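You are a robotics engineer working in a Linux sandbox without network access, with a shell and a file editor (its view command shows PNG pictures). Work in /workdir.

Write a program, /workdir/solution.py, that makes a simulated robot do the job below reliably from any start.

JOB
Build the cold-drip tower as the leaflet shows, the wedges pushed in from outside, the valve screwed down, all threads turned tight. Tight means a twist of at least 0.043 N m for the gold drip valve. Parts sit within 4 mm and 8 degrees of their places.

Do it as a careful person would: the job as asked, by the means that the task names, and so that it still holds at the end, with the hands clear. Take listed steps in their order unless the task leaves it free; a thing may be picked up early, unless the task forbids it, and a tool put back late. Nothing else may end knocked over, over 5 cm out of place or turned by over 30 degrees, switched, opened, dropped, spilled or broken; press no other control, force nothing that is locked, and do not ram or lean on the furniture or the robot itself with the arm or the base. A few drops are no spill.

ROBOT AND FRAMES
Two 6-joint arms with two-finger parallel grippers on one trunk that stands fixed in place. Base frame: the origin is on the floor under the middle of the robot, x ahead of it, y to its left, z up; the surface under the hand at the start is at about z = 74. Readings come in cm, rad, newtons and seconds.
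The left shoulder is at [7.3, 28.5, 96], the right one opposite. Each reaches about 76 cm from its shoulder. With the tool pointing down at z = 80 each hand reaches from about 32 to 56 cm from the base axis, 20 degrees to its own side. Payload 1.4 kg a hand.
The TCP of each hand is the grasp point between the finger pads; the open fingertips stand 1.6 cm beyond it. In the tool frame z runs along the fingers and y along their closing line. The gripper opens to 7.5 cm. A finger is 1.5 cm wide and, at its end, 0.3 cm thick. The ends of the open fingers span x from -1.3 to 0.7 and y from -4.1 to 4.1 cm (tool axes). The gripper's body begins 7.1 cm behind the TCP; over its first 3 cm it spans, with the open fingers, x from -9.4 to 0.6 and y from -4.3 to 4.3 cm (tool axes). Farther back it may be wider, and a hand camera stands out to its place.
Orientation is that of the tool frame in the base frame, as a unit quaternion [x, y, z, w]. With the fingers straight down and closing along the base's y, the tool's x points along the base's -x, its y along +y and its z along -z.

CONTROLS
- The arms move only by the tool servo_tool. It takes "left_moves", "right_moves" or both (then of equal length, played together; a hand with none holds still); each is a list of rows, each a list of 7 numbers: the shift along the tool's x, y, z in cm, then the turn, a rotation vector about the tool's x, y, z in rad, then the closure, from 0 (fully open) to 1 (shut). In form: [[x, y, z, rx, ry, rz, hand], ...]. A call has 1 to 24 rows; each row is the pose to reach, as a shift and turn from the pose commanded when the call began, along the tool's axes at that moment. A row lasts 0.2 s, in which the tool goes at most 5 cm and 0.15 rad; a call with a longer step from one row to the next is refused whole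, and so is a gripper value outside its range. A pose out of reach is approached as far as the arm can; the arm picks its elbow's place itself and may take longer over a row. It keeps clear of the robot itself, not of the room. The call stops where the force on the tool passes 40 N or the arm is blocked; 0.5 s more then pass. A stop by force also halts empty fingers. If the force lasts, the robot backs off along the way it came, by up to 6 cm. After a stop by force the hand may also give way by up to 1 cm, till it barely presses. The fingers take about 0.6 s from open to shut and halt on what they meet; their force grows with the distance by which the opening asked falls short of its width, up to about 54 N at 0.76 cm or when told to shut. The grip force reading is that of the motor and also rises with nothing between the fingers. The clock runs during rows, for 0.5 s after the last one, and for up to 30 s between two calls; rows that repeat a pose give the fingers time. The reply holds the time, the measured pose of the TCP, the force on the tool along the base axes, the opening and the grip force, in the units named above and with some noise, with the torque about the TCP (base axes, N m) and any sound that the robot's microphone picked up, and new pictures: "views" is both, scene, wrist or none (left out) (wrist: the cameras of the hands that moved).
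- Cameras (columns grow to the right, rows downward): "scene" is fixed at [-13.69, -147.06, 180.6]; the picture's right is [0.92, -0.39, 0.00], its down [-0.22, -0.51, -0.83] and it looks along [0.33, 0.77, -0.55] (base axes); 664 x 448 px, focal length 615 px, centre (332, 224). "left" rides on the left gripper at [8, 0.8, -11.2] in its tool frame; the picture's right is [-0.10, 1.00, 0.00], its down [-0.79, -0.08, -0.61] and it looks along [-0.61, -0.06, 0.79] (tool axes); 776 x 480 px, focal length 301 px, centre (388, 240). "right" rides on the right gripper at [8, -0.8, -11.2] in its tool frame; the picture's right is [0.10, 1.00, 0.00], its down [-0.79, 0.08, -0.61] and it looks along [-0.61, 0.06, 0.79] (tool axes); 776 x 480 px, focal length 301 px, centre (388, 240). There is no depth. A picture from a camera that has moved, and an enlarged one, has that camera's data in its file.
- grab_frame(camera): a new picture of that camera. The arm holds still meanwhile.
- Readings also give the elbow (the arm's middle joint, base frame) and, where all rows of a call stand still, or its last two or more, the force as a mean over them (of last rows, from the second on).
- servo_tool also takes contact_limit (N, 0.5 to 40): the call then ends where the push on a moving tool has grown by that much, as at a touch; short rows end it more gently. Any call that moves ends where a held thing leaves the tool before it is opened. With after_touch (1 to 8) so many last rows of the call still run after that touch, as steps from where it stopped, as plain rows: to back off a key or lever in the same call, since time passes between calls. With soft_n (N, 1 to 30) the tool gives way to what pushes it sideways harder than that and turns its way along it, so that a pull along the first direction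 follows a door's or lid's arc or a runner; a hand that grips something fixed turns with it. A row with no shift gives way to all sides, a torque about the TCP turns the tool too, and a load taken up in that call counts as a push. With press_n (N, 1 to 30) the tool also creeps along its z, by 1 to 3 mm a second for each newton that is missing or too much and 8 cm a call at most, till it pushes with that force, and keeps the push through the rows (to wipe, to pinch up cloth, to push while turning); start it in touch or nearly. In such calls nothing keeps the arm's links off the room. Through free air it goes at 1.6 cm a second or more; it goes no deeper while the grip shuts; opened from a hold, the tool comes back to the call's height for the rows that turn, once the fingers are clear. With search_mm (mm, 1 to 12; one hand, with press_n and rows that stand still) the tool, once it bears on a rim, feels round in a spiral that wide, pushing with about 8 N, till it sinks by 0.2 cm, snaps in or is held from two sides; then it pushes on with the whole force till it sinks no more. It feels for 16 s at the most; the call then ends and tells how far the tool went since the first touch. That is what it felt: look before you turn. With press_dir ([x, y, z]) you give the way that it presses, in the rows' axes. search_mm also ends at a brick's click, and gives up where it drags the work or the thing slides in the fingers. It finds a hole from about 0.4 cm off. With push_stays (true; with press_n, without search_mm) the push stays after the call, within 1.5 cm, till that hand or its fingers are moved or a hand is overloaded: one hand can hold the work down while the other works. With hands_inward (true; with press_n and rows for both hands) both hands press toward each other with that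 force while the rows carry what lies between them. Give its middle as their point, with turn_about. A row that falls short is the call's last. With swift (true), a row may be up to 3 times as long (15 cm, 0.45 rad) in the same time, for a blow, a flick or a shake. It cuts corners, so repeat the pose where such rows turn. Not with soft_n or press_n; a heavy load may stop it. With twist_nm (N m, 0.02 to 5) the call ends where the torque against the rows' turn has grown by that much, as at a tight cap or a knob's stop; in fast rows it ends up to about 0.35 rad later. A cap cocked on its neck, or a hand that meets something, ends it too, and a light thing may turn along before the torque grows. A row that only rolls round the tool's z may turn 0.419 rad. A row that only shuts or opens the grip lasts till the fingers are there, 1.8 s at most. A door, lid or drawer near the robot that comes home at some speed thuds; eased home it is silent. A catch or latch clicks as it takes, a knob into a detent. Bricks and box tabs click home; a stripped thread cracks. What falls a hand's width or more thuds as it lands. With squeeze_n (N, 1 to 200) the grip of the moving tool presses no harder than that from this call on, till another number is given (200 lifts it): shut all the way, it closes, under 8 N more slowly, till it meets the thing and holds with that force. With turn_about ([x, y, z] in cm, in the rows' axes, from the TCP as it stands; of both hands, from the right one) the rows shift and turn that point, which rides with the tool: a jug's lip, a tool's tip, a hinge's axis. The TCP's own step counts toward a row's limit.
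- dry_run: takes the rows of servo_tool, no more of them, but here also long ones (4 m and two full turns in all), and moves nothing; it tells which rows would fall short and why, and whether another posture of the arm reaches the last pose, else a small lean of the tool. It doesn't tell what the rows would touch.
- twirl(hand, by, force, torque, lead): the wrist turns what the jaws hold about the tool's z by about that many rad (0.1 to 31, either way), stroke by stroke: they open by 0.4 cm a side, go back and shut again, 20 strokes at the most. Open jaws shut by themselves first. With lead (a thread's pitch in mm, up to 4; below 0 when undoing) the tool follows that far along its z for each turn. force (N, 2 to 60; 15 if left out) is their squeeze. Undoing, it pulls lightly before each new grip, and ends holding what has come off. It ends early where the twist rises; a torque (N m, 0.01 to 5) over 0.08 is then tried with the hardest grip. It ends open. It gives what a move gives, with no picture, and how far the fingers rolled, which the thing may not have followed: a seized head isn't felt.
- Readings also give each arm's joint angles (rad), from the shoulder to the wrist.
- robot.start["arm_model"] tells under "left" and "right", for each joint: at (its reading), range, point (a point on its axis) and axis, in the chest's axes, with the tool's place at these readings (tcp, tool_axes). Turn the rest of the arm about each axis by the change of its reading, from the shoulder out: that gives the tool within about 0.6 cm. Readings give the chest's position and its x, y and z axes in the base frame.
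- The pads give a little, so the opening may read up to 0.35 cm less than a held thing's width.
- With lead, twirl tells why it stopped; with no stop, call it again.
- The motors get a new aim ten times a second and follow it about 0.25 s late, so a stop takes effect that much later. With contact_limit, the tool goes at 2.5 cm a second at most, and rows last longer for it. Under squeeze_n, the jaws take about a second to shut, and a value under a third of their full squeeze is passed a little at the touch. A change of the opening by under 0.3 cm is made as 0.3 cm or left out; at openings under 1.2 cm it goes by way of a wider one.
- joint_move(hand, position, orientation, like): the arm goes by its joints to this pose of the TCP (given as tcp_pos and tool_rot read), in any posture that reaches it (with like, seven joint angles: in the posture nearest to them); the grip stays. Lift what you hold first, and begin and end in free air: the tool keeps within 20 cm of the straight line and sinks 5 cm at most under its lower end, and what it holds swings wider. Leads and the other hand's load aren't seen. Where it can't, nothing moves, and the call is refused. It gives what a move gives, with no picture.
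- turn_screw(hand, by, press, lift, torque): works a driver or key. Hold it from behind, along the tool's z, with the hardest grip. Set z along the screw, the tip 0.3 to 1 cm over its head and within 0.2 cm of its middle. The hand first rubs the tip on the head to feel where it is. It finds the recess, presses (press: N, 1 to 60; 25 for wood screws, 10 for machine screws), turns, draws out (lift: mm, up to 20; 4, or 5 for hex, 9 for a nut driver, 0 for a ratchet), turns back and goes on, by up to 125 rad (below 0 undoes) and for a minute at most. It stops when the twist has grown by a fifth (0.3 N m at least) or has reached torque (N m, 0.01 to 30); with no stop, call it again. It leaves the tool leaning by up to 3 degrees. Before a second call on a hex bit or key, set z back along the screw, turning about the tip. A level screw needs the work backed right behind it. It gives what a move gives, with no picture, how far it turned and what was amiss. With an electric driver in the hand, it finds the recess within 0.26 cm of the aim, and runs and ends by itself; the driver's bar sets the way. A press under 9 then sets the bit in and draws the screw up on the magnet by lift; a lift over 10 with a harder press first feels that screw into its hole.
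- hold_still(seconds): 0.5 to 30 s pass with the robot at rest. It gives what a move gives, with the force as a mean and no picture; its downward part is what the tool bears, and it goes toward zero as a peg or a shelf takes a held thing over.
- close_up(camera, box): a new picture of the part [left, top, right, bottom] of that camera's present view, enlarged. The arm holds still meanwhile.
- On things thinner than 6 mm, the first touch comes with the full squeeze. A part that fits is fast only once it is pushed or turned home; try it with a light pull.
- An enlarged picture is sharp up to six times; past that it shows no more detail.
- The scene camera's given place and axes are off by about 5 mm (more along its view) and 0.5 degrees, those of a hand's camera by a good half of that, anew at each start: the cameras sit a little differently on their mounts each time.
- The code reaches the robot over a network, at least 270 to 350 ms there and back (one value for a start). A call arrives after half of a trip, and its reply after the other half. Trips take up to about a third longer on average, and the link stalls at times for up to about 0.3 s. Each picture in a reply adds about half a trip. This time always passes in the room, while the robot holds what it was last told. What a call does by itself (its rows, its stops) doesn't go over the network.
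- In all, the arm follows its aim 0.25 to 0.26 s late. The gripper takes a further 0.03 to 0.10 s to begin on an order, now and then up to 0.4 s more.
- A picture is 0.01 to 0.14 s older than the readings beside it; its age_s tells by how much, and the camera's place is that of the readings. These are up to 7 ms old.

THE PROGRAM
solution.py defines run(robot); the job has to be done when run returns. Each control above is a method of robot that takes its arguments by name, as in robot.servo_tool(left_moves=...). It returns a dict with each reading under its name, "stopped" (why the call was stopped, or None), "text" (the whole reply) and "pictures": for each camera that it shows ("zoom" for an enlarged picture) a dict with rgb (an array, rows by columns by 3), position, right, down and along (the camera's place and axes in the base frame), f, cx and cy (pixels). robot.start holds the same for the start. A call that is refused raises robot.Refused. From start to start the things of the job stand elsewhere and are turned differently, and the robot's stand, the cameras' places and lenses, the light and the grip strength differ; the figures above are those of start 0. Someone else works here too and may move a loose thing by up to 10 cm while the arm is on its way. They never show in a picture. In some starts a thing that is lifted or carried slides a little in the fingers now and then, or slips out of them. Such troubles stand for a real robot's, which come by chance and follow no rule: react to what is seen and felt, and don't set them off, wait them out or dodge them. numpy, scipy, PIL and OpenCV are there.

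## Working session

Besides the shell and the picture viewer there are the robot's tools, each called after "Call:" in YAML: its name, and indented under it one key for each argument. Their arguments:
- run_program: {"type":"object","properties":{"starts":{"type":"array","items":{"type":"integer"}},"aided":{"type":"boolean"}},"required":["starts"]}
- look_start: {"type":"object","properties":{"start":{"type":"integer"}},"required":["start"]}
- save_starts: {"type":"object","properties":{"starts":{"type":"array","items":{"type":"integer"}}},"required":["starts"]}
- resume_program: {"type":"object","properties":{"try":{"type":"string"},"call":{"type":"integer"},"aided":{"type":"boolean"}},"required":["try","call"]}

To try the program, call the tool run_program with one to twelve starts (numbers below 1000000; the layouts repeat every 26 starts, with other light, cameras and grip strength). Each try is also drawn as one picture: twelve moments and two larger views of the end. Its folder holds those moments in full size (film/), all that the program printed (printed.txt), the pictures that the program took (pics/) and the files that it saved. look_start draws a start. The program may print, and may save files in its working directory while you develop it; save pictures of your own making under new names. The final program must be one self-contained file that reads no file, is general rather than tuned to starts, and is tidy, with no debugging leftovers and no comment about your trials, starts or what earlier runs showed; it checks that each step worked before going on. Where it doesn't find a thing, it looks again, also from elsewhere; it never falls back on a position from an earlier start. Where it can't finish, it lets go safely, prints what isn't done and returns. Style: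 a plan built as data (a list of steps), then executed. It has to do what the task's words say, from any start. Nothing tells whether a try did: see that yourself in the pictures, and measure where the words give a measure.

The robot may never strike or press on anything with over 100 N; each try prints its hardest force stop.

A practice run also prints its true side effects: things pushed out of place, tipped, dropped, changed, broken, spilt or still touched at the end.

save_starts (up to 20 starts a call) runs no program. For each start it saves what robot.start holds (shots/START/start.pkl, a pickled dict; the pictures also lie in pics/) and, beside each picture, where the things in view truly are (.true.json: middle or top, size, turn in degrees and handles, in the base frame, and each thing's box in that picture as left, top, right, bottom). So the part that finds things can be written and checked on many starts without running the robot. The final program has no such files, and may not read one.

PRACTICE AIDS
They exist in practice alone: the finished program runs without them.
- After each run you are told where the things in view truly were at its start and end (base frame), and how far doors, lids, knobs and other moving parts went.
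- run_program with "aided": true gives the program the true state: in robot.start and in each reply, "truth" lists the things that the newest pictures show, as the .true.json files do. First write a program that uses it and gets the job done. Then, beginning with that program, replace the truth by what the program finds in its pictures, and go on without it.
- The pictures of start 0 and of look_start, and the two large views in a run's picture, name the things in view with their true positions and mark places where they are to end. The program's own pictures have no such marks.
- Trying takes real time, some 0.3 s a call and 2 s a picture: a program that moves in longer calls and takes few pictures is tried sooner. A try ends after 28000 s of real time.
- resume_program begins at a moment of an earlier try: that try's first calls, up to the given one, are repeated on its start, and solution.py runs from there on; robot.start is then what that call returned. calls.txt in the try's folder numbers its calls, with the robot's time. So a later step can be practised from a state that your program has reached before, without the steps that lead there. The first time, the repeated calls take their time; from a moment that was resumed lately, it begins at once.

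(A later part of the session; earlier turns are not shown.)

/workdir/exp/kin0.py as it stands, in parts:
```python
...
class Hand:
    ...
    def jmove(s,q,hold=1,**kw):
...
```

Call:
run_program:
  starts: [11]
  aided: true

```text
start 11: the program ran to its end; ended at 133 s after 89 calls; force stops 2, the hardest at 62 N; side effects: none; picture: runs/007_start11/film.png
truly, at the start (base frame, cm): walnut tower base middle [61.3, -2.2, 75.0], turned -88.0 degrees; walnut upright middle [57.6, 31.3, 86.3], turned -82.0 degrees; bamboo wedge middle [30.7, -7.1, 74.9], turned 131.0 degrees; walnut upright middle [58.8, 22.4, 86.3], turned -82.0 degrees; bamboo wedge middle [54.5, -33.7, 74.9], turned -75.0 degrees; short walnut shelf middle [34.1, 18.6, 75.6], turned -115.0 degrees; long walnut shelf middle [47.6, 20.0, 75.8], turned -90.0 degrees; gold drip dish middle [43.3, -27.7, 74.7], turned -107.0 degrees; small glass carafe middle [60.9, -52.8, 77.1], turned -131.0 degrees; white carafe collar middle [39.0, -52.6, 74.9], turned 70.0 degrees; short brewing glass middle [56.5, -25.8, 76.6], turned -138.0 degrees; steel tea basket middle [48.6, -12.1, 76.3], turned -150.0 degrees; white drip spreader middle [48.2, -44.3, 75.0], turned 13.0 degrees; tall blue water glass middle [67.3, -42.7, 77.7], turned 46.0 degrees; round walnut lid middle [80.0, -28.3, 74.8], turned -97.0 degrees; gold drip valve middle [29.7, -41.3, 74.8], turned -148.0 degrees
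truly, at the end (base frame, cm): walnut tower base middle [61.3, -2.2, 75.0], turned -88.0 degrees; walnut upright middle [57.6, 31.3, 86.3], turned -82.0 degrees; bamboo wedge middle [30.7, -7.1, 74.9], turned 131.0 degrees; walnut upright middle [58.8, 22.4, 86.3], turned -82.0 degrees; bamboo wedge middle [54.5, -33.7, 74.9], turned -75.0 degrees; short walnut shelf middle [34.1, 18.6, 75.6], turned -115.0 degrees; long walnut shelf middle [47.6, 20.0, 75.8], turned -90.0 degrees; gold drip dish middle [43.3, -27.7, 74.7], turned -107.0 degrees; small glass carafe middle [60.9, -52.8, 77.1], turned -131.0 degrees; white carafe collar middle [39.0, -52.6, 74.9], turned 70.0 degrees; short brewing glass middle [56.5, -25.8, 76.6], turned -138.0 degrees; steel tea basket middle [49.3, -11.6, 76.3], turned -150.0 degrees; white drip spreader middle [48.2, -44.3, 75.0], turned 13.0 degrees; tall blue water glass middle [67.3, -42.7, 77.7], turned 46.0 degrees; round walnut lid middle [80.0, -28.3, 74.8], turned -97.0 degrees; gold drip valve middle [29.7, -41.3, 74.8], turned -148.0 degrees
no pose [61.3 -2.2 75. ] 55
1 None
3 None
5 None
no pose [30.7 -7.1 74.9] 18
7 None
9 None
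11 None
13 None
no pose [ 43.3 -27.7  74.7] 18
15 stopped in row 2 (right hand): the force on the tool passed its limit at 62 N (the readings are from after the stop) (hand on the robot's body); the commanded pose is now the measured one
no pose [ 60.9 -52.8  77.1] 55
17 None
19 None
21 None
23 stopped in row 2 (right hand): the force on the tool passed its limit at 55 N (the readings are from after the stop) (hand on the robot's body); the commanded pose is now the measured one
25 None
27 None
29 None
31 None
33 None
35 None
no pose [ 67.3 -42.7  77.7] 55
37 None
39 None
no pose [ 80.  -28.3  74.8] 55
no pose [ 80.  -28.3  74.8] 45
41 None
43 None
45 None
no pose [ 29.7 -41.3  74.8] 18
no pose [ 29.7 -41.3  74.8] 24
no pose [ 29.7 -41.3  74.8] 30
no pose [ 29.7 -41.3  74.8] 36
```

```bash
cd /workdir; cat > tmp/m.py <<'E'
import pickle,sys,numpy as np
from PIL import Image
out,log,T=pickle.load(open('runs/007_start11/log.pkl','rb'))
Z=[(i,o) for i,o in enumerate(out) if o['tag']!='wide']
print([(i,o['tag']) for i,o in Z])
for k in range(2):
    z=Z[12*k:12*k+12]
    W=Image.new('RGB',(582*3,360*4))
    for n,(i,o) in enumerate(z): W.paste(Image.fromarray(o['pic']['rgb']).resize((582,360)),(582*(n%3),360*(n//3)))
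    W.save(f'tmp/z{k}.png')
E
python3 tmp/m.py
```

```text
[(1, 'walnut tower base'), (3, 'walnut tower base'), (5, 'bamboo wedge'), (7, 'bamboo wedge'), (9, 'bamboo wedge'), (11, 'bamboo wedge'), (13, 'gold drip dish'), (15, 'gold drip dish'), (17, 'small glass carafe'), (19, 'small glass carafe'), (21, 'white carafe collar'), (23, 'white carafe collar'), (25, 'short brewing glass'), (27, 'short brewing glass'), (29, 'steel tea basket'), (31, 'steel tea basket'), (33, 'white drip spreader'), (35, 'white drip spreader'), (37, 'tall blue water glass'), (39, 'tall blue water glass'), (41, 'round walnut lid'), (43, 'round walnut lid'), (45, 'gold drip valve')]
```

View /workdir/tmp/z0.png

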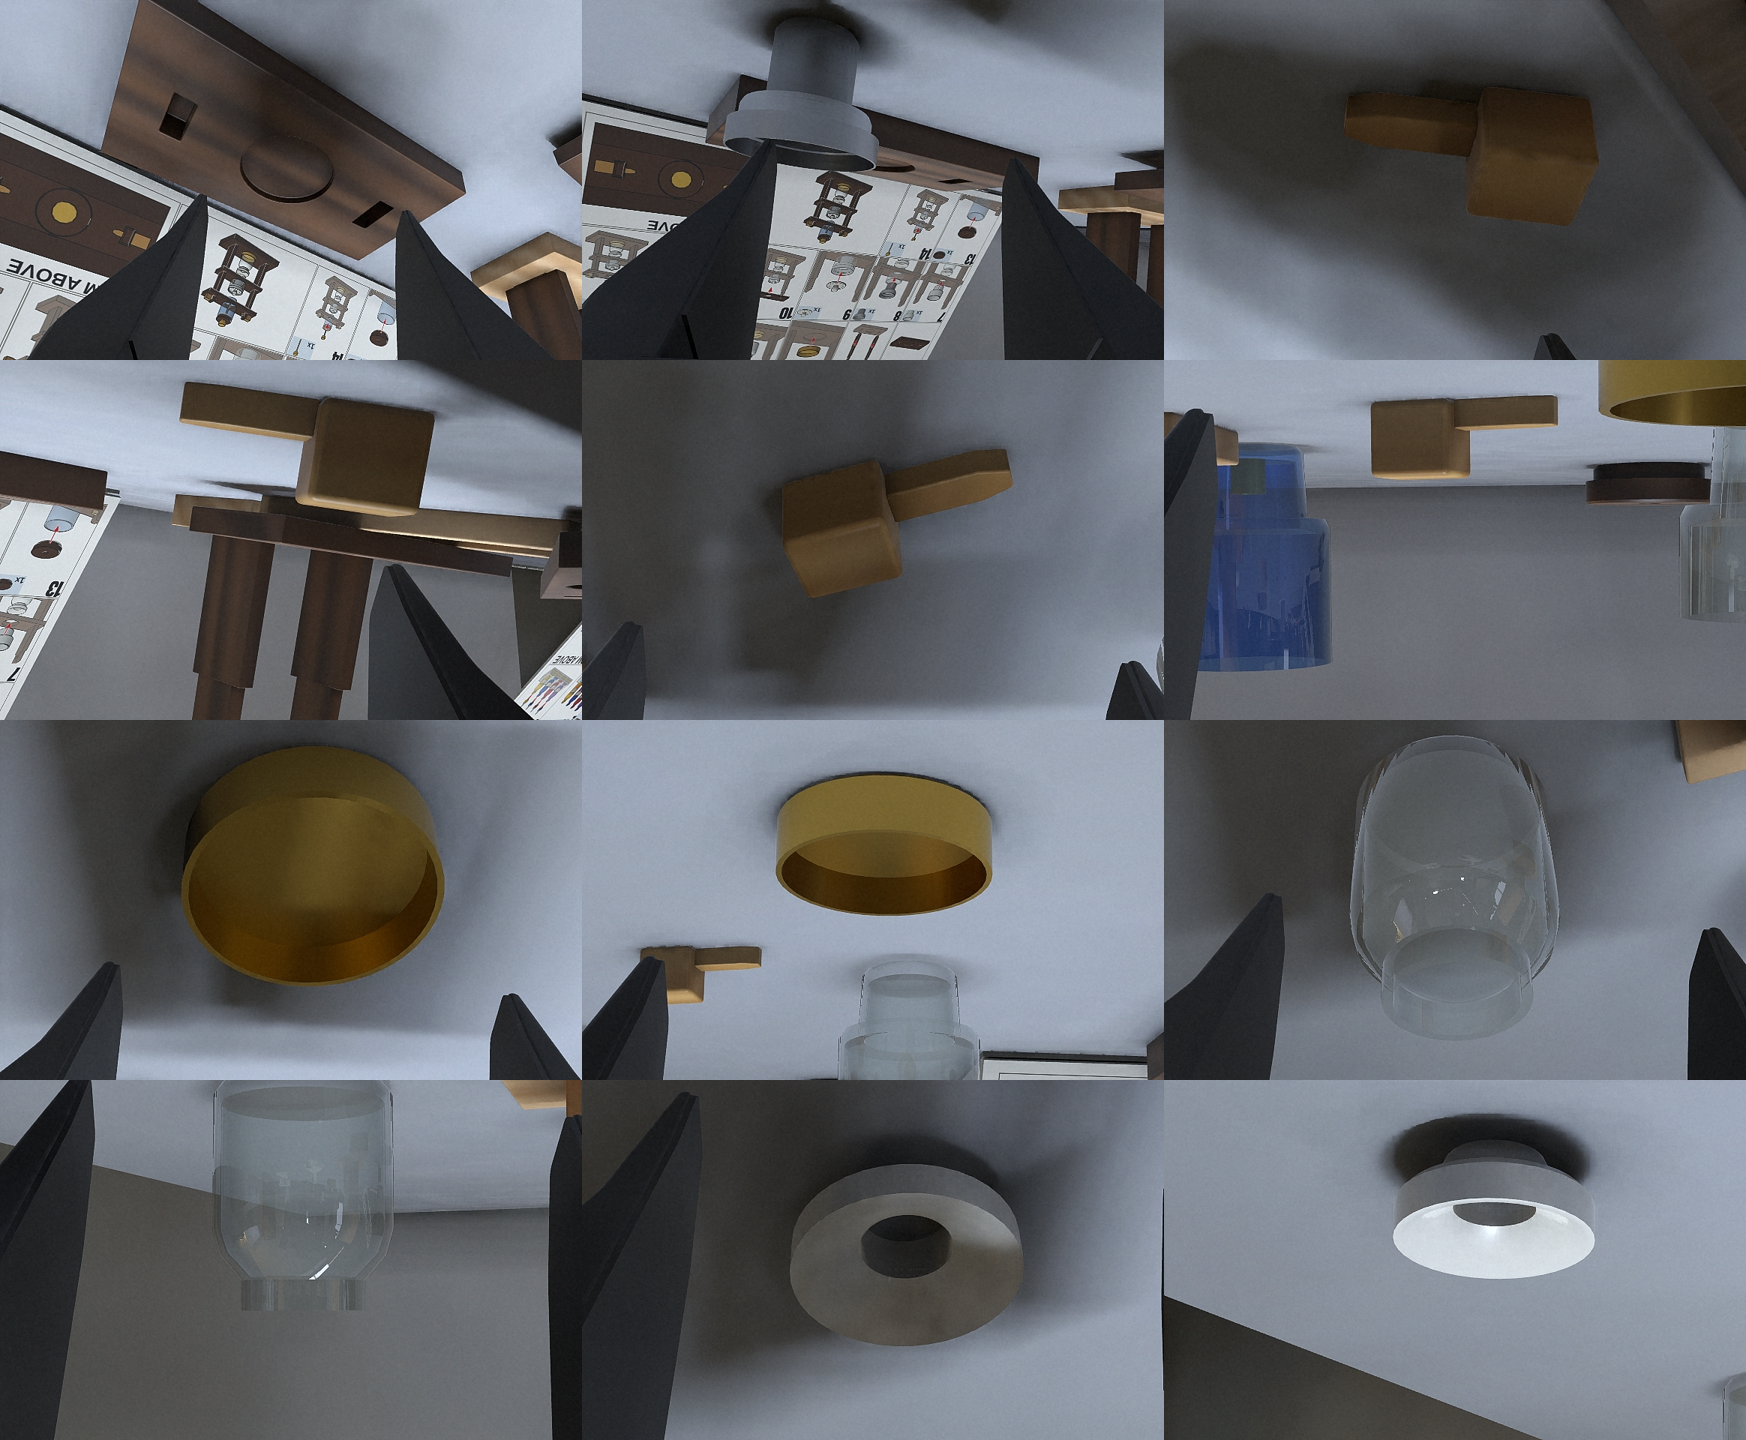

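View /workdir/tmp/z1.png

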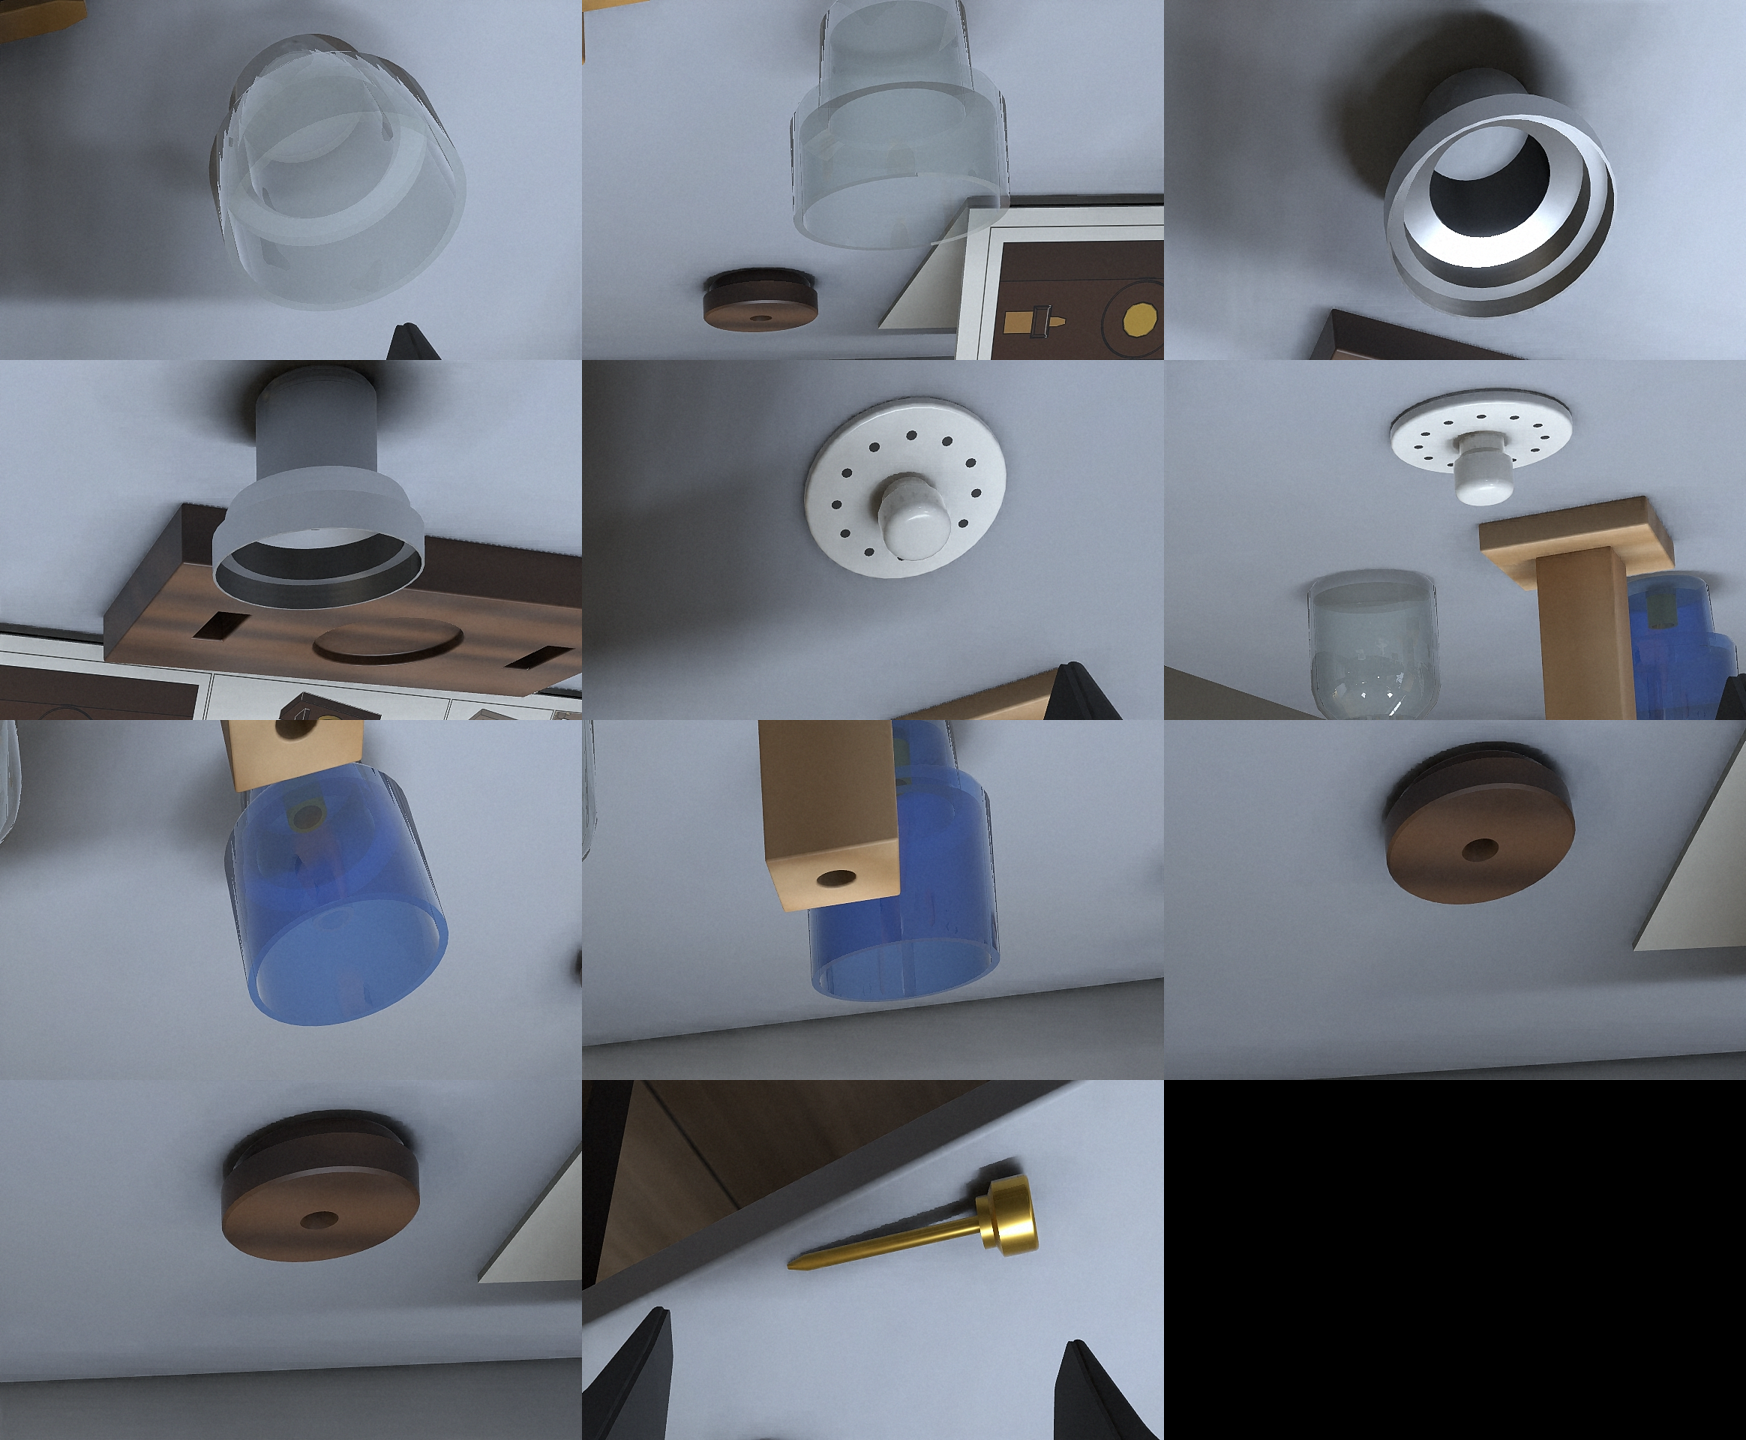

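```bash
cd /workdir; cat > exp/e3.py <<'E'
def proj(p,X):
    d=np.asarray(X)-p['position']; z=d@p['along']
    return np.array([p['cx']+p['f']*(d@p['right'])/z,p['cy']+p['f']*(d@p['down'])/z]),z
def run(robot):
    log=[];R=Hand(robot,'right',log);L=Hand(robot,'left',log)
    out=[]
    p=robot.start['pictures']['scene']
    for H in (R,L):
        q=H.qc.copy();q[1]=-.5;q[2]=1.6;q[3]=1.0;H.jmove(q)
    T=robot.grab_frame(camera='scene')['truth']
    for t in T:
        uv,z=proj(p,t['centre']);h=max(37.4,p['f']*max(t['size'])/2/z*1.15);w=h*664/448
        uv=np.clip(uv,[w,h],[664-w,448-h])
        r=robot.close_up(camera='scene',box=[float(x) for x in np.clip([uv[0]-w,uv[1]-h,uv[0]+w,uv[1]+h],0,[664,448]*2)])
        out.append(dict(t=t,pic=r['pictures']['zoom']))
    out.append(dict(t=None,pic=robot.grab_frame(camera='scene')['pictures']['scene']))
    pickle.dump((out,log,T),open('log.pkl','wb'))
E
cat exp/kin0.py exp/e3.py > solution.py
```

```text
(no output)
```

Call:
run_program:
  starts: [17,19,11,10]
  aided: true

```text
start 17: the program ran to its end; ended at 14 s after 20 calls; force stops 0; side effects: none; picture: runs/008_start17/film.png
truly, at the start (base frame, cm): walnut tower base middle [38.7, -11.0, 75.0], turned -172.0 degrees; walnut upright middle [63.3, 31.7, 86.3], turned -96.0 degrees; bamboo wedge middle [35.9, 11.4, 74.9], turned 154.0 degrees; walnut upright middle [62.4, 22.8, 86.3], turned -96.0 degrees; bamboo wedge middle [44.4, 8.4, 74.9], turned -69.0 degrees; short walnut shelf middle [24.8, 7.2, 75.3], turned -107.0 degrees; long walnut shelf middle [45.3, 30.8, 74.6], turned 131.0 degrees; gold drip dish middle [39.1, -40.6, 74.7], turned -78.0 degrees; small glass carafe middle [29.1, -41.0, 77.1], turned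 160.0 degrees; white carafe collar middle [65.3, -42.8, 74.9], turned -134.0 degrees; short brewing glass middle [29.4, -25.4, 76.6], turned 59.0 degrees; steel tea basket middle [53.4, -24.6, 76.3], turned -50.0 degrees; white drip spreader middle [40.1, -51.3, 75.0], turned 27.0 degrees; tall blue water glass middle [43.8, -24.7, 77.7], turned -155.0 degrees; round walnut lid middle [58.0, -52.1, 74.8], turned -137.0 degrees; gold drip valve middle [38.3, -32.7, 74.8], turned -141.0 degrees
truly, at the end (base frame, cm): walnut tower base middle [38.7, -11.0, 75.0], turned -172.0 degrees; walnut upright middle [63.3, 31.7, 86.3], turned -96.0 degrees; bamboo wedge middle [35.9, 11.4, 74.9], turned 154.0 degrees; walnut upright middle [62.4, 22.8, 86.3], turned -96.0 degrees; bamboo wedge middle [44.4, 8.4, 74.9], turned -69.0 degrees; short walnut shelf middle [24.8, 7.2, 75.3], turned -107.0 degrees; long walnut shelf middle [45.3, 30.8, 74.6], turned 131.0 degrees; gold drip dish middle [39.1, -40.6, 74.7], turned -78.0 degrees; small glass carafe middle [29.1, -41.0, 77.1], turned 160.0 degrees; white carafe collar middle [65.3, -42.8, 74.9], turned -134.0 degrees; short brewing glass middle [29.4, -25.4, 76.6], turned 59.0 degrees; steel tea basket middle [53.4, -24.6, 76.3], turned -50.0 degrees; white drip spreader middle [40.1, -51.3, 75.0], turned 27.0 degrees; tall blue water glass middle [43.8, -24.7, 77.7], turned -155.0 degrees; round walnut lid middle [58.0, -52.1, 74.8], turned -137.0 degrees; gold drip valve middle [38.3, -32.7, 74.8], turned -141.0 degrees

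start 19: the program ran to its end; ended at 13 s after 20 calls; force stops 0; side effects: none; picture: runs/008_start19/film.png
truly, at the start (base frame, cm): walnut tower base middle [42.8, -2.0, 75.0], turned 157.0 degrees; walnut upright middle [60.7, 32.6, 86.3], turned -123.0 degrees; bamboo wedge middle [41.9, -18.6, 74.9], turned -171.0 degrees; walnut upright middle [55.9, 25.0, 86.3], turned -123.0 degrees; bamboo wedge middle [21.9, -12.3, 74.9], turned -25.0 degrees; short walnut shelf middle [22.4, 5.8, 74.6], turned -83.0 degrees; long walnut shelf middle [42.3, 29.6, 75.7], turned 72.0 degrees; gold drip dish middle [35.2, -58.0, 74.7], turned 0.0 degrees; small glass carafe middle [35.2, -46.7, 77.1], turned -107.0 degrees; white carafe collar middle [51.4, -53.9, 74.9], turned -130.0 degrees; short brewing glass middle [36.3, -24.9, 76.6], turned 108.0 degrees; steel tea basket middle [60.6, -40.4, 76.3], turned 81.0 degrees; white drip spreader middle [38.5, -38.8, 75.0], turned -160.0 degrees; tall blue water glass middle [51.3, -21.6, 77.7], turned 53.0 degrees; round walnut lid middle [50.8, -34.4, 74.8], turned 166.0 degrees; gold drip valve middle [28.3, -33.1, 74.8], turned -126.0 degrees
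truly, at the end (base frame, cm): walnut tower base middle [42.8, -2.0, 75.0], turned 157.0 degrees; walnut upright middle [60.7, 32.6, 86.3], turned -123.0 degrees; bamboo wedge middle [41.9, -18.6, 74.9], turned -171.0 degrees; walnut upright middle [55.9, 25.0, 86.3], turned -123.0 degrees; bamboo wedge middle [21.9, -12.3, 74.9], turned -25.0 degrees; short walnut shelf middle [22.4, 5.8, 74.6], turned -83.0 degrees; long walnut shelf middle [42.3, 29.6, 75.7], turned 72.0 degrees; gold drip dish middle [35.2, -58.0, 74.7], turned 0.0 degrees; small glass carafe middle [35.2, -46.7, 77.1], turned -107.0 degrees; white carafe collar middle [51.4, -53.9, 74.9], turned -130.0 degrees; short brewing glass middle [36.3, -24.9, 76.6], turned 108.0 degrees; steel tea basket middle [60.6, -40.4, 76.3], turned 81.0 degrees; white drip spreader middle [38.5, -38.8, 75.0], turned -160.0 degrees; tall blue water glass middle [51.3, -21.6, 77.7], turned 53.0 degrees; round walnut lid middle [50.8, -34.4, 74.8], turned 166.0 degrees; gold drip valve middle [28.3, -33.1, 74.8], turned -126.0 degrees

start 11: the program ran to its end; ended at 14 s after 20 calls; force stops 0; side effects: none; picture: runs/008_start11/film.png
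truly, at the start (base frame, cm): walnut tower base middle [61.3, -2.2, 75.0], turned -88.0 degrees; walnut upright middle [57.6, 31.3, 86.3], turned -82.0 degrees; bamboo wedge middle [30.7, -7.1, 74.9], turned 131.0 degrees; walnut upright middle [58.8, 22.4, 86.3], turned -82.0 degrees; bamboo wedge middle [54.5, -33.7, 74.9], turned -75.0 degrees; short walnut shelf middle [34.1, 18.6, 75.6], turned -115.0 degrees; long walnut shelf middle [47.6, 20.0, 75.8], turned -90.0 degrees; gold drip dish middle [43.3, -27.7, 74.7], turned -107.0 degrees; small glass carafe middle [60.9, -52.8, 77.1], turned -131.0 degrees; white carafe collar middle [39.0, -52.6, 74.9], turned 70.0 degrees; short brewing glass middle [56.5, -25.8, 76.6], turned -138.0 degrees; steel tea basket middle [48.6, -12.1, 76.3], turned -150.0 degrees; white drip spreader middle [48.2, -44.3, 75.0], turned 13.0 degrees; tall blue water glass middle [67.3, -42.7, 77.7], turned 46.0 degrees; round walnut lid middle [80.0, -28.3, 74.8], turned -97.0 degrees; gold drip valve middle [29.7, -41.3, 74.8], turned -148.0 degrees
truly, at the end (base frame, cm): walnut tower base middle [61.3, -2.2, 75.0], turned -88.0 degrees; walnut upright middle [57.6, 31.3, 86.3], turned -82.0 degrees; bamboo wedge middle [30.7, -7.1, 74.9], turned 131.0 degrees; walnut upright middle [58.8, 22.4, 86.3], turned -82.0 degrees; bamboo wedge middle [54.5, -33.7, 74.9], turned -75.0 degrees; short walnut shelf middle [34.1, 18.6, 75.6], turned -115.0 degrees; long walnut shelf middle [47.6, 20.0, 75.8], turned -90.0 degrees; gold drip dish middle [43.3, -27.7, 74.7], turned -107.0 degrees; small glass carafe middle [60.9, -52.8, 77.1], turned -131.0 degrees; white carafe collar middle [39.0, -52.6, 74.9], turned 70.0 degrees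; short brewing glass middle [56.5, -25.8, 76.6], turned -138.0 degrees; steel tea basket middle [48.6, -12.1, 76.3], turned -150.0 degrees; white drip spreader middle [48.2, -44.3, 75.0], turned 13.0 degrees; tall blue water glass middle [67.3, -42.7, 77.7], turned 46.0 degrees; round walnut lid middle [80.0, -28.3, 74.8], turned -97.0 degrees; gold drip valve middle [29.7, -41.3, 74.8], turned -148.0 degrees

start 10: the program ran to its end; ended at 15 s after 20 calls; force stops 0; side effects: none; picture: runs/008_start10/film.png
truly, at the start (base frame, cm): walnut tower base middle [44.1, -8.9, 75.0], turned 152.0 degrees; walnut upright middle [51.6, 21.8, 86.3], turned -83.0 degrees; bamboo wedge middle [26.5, -9.2, 74.9], turned 177.0 degrees; walnut upright middle [52.7, 12.8, 86.3], turned -83.0 degrees; bamboo wedge middle [51.7, -26.2, 74.9], turned 39.0 degrees; short walnut shelf middle [23.7, 9.7, 75.6], turned -110.0 degrees; long walnut shelf middle [38.4, 20.7, 75.4], turned -114.0 degrees; gold drip dish middle [36.7, -40.2, 74.7], turned -45.0 degrees; small glass carafe middle [20.6, -46.3, 77.1], turned -168.0 degrees; white carafe collar middle [52.2, -64.7, 74.9], turned -100.0 degrees; short brewing glass middle [44.8, -30.0, 76.6], turned -89.0 degrees; steel tea basket middle [58.7, -44.1, 76.3], turned -2.0 degrees; white drip spreader middle [40.5, -49.6, 75.0], turned -157.0 degrees; tall blue water glass middle [28.4, -26.9, 77.7], turned 106.0 degrees; round walnut lid middle [32.5, -59.1, 74.8], turned 170.0 degrees; gold drip valve middle [54.4, -34.0, 74.8], turned -105.0 degrees
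truly, at the end (base frame, cm): walnut tower base middle [44.1, -8.9, 75.0], turned 152.0 degrees; walnut upright middle [51.6, 21.8, 86.3], turned -83.0 degrees; bamboo wedge middle [26.5, -9.2, 74.9], turned 177.0 degrees; walnut upright middle [52.7, 12.8, 86.3], turned -83.0 degrees; bamboo wedge middle [51.7, -26.2, 74.9], turned 39.0 degrees; short walnut shelf middle [23.7, 9.7, 75.6], turned -110.0 degrees; long walnut shelf middle [38.4, 20.7, 75.4], turned -114.0 degrees; gold drip dish middle [36.7, -40.2, 74.7], turned -45.0 degrees; small glass carafe middle [20.6, -46.3, 77.1], turned -168.0 degrees; white carafe collar middle [52.2, -64.7, 74.9], turned -100.0 degrees; short brewing glass middle [44.8, -30.0, 76.6], turned -89.0 degrees; steel tea basket middle [58.7, -44.1, 76.3], turned -2.0 degrees; white drip spreader middle [40.5, -49.6, 75.0], turned -157.0 degrees; tall blue water glass middle [28.4, -26.9, 77.7], turned 106.0 degrees; round walnut lid middle [32.5, -59.1, 74.8], turned 170.0 degrees; gold drip valve middle [54.4, -34.0, 74.8], turned -105.0 degrees
```

```bash
cd /workdir; ls -lt --time-style=full-iso runs/*/log.pkl runs/*/solution.py | head -8
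```

```text
-rw-r--r-- 1 agent agent 15188661 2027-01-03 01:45:22.205321476 +0000 runs/008_start11/log.pkl
-rw-r--r-- 1 agent agent 15188657 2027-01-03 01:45:22.197321476 +0000 runs/008_start19/log.pkl
-rw-r--r-- 1 agent agent 15188647 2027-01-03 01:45:21.665321453 +0000 runs/008_start17/log.pkl
-rw-r--r-- 1 agent agent 15188666 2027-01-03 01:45:20.173321390 +0000 runs/008_start10/log.pkl
-rw-r--r-- 1 agent agent     4195 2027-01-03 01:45:06.582310610 +0000 runs/008_start19/solution.py
-rw-r--r-- 1 agent agent     4195 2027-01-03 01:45:06.371357259 +0000 runs/008_start11/solution.py
-rw-r--r-- 1 agent agent     4195 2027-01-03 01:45:06.198348726 +0000 runs/008_start17/solution.py
-rw-r--r-- 1 agent agent     4195 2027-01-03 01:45:04.183307964 +0000 runs/008_start10/solution.py
```

```bash
cd /workdir; cat > tmp/rect.py <<'E'
import pickle,sys,numpy as np,cv2
from PIL import Image
def proj(p,X):
    d=np.asarray(X)-p['position']; z=d@p['along']
    return np.stack([p['cx']+p['f']*(d@p['right'])/z,p['cy']+p['f']*(d@p['down'])/z],-1)
def rect(p,O,U,V,ur,vr,s,grid=1):
    u=np.arange(ur[0],ur[1],1/s);v=np.arange(vr[1],vr[0],-1/s)
    X=O+u[None,:,None]*U+v[:,None,None]*V
    m=(proj(p,X)-.5).astype(np.float32)
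    im=cv2.remap(p['rgb'],m[...,0],m[...,1],cv2.INTER_CUBIC)
    lo,hi=np.percentile(im[im.sum(2)>0],[1,99.5]);im=(np.clip((im-lo)/(hi-lo),0,1)**.7*255).astype(np.uint8).copy()
    for a in np.arange(np.ceil(ur[0]),ur[1],grid):
        for b in np.arange(np.ceil(vr[0]),vr[1],grid):
            cv2.circle(im,(int((a-ur[0])*s),int((vr[1]-b)*s)),1,(255,0,0) if a and b else (0,255,0),-1)
    return im
if __name__=='__main__':
    out,log,T=pickle.load(open('runs/008_start19/log.pkl','rb'))
    Image.fromarray(out[-1]['pic']['rgb']).save('tmp/sc19.png')
    ims=[]
    for o in out[:-1]:
        t=o['t'];p=o['pic']
        if t['size'][0]!=t['size'][1] or 'valve' in t['name']:continue
        O=np.array(t['centre'][:2]+[74.]);d=O-p['position'];U=np.array([d[1],-d[0],0]);U/=np.linalg.norm(U)
        ims.append(rect(p,O,U,np.array([0,0,1.]),(-4.5,4.5),(-2,9.5),50))
    Image.fromarray(np.vstack([np.hstack(ims[:4]),np.hstack(ims[4:8])])).save('tmp/r.png')
E
python3 tmp/rect.py
```

```text
(no output)
```

View /workdir/tmp/r.png

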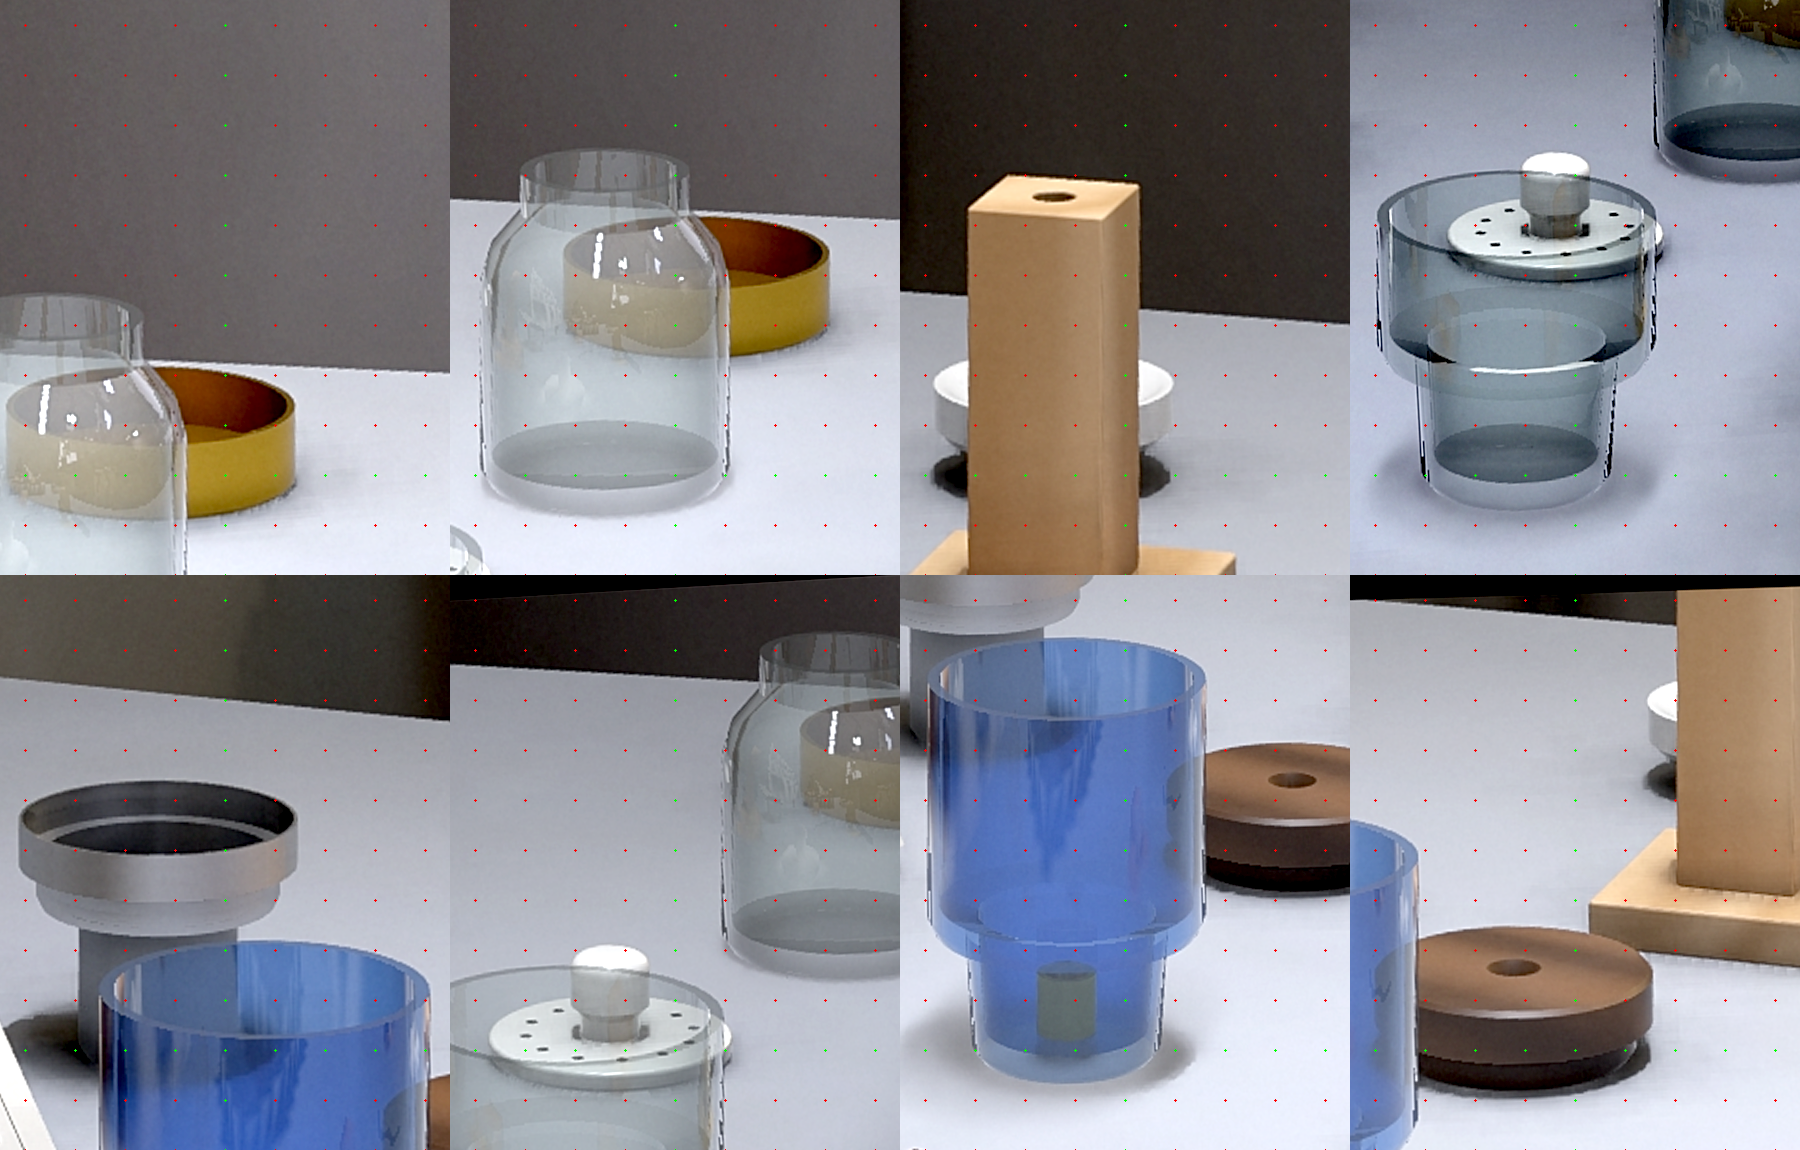

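```bash
cd /workdir; cat > tmp/rect2.py <<'E'
from rect import *
def ax(t):
    a=np.radians(t['yaw']);return np.array([np.cos(a),np.sin(a),0]),np.array([-np.sin(a),np.cos(a),0])
ims=[]
for s in (17,19):
    out,log,T=pickle.load(open(f'runs/008_start{s}/log.pkl','rb'))
    for o in out[:-1]:
        t=o['t'];p=o['pic']
        if 'upright' in t['name']:
            X,Y=ax(t);O=np.array(t['centre'][:2]+[74.])-0.6*X
            ims.append(rect(p,O,Y,np.array([0,0,1.]),(-4.5,4.5),(-1,26),45))
Image.fromarray(np.hstack(ims[:3])).save('tmp/r.png')
out,log,T=pickle.load(open(f'runs/008_start11/log.pkl','rb'))
ims=[]
for o in out[:-1]:
    t=o['t'];p=o['pic']
    if 'shelf' in t['name'] or 'base' in t['name']:
        X,Y=ax(t);O=np.array(t['centre'])+[0,0,t['size'][2]/2]
        ims.append(rect(p,O,X,Y,(-13,13),(-7,7) if 'base' in t['name'] else (-4.5,4.5),45))
a=np.vstack(ims);b=np.array(Image.open('tmp/r.png'));h=max(len(a),len(b))
Image.fromarray(np.hstack([np.pad(x,((0,h-len(x)),(0,0),(0,0))) for x in (a,b[:,:810])])).save('tmp/r.png')
E
PYTHONPATH=tmp python3 tmp/rect2.py
```

```text
Traceback (most recent call last):
  File "/workdir/tmp/rect2.py", line 1, in <module>
    from rect import *
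  File "/workdir/tmp/rect.py", line 1, in <module>
    import pickle,sys,numpy as np,cv2
ModuleNotFoundError: No module named 'cv2'
```

View /workdir/tmp/r.png

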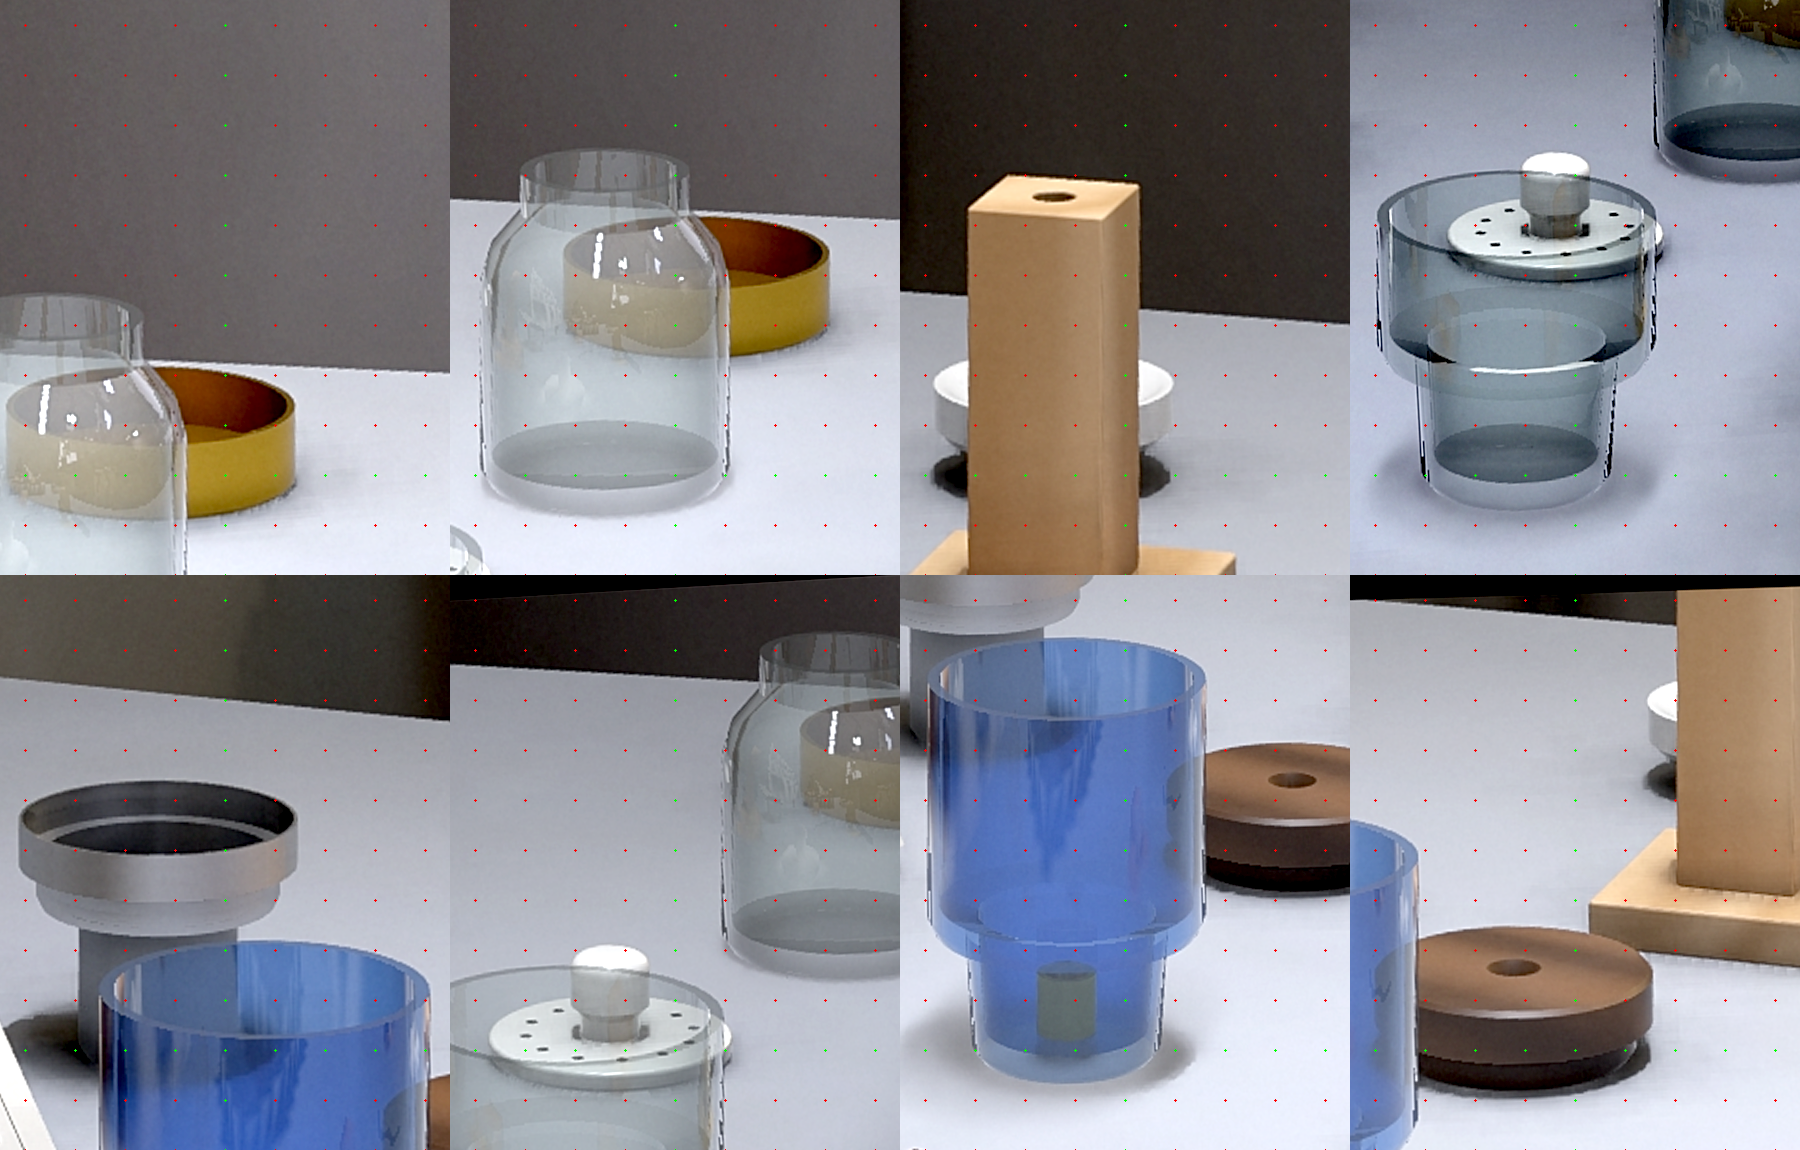

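```bash
cd /workdir; python3 tmp/rect2.py && echo ok
```

```text
ok
```

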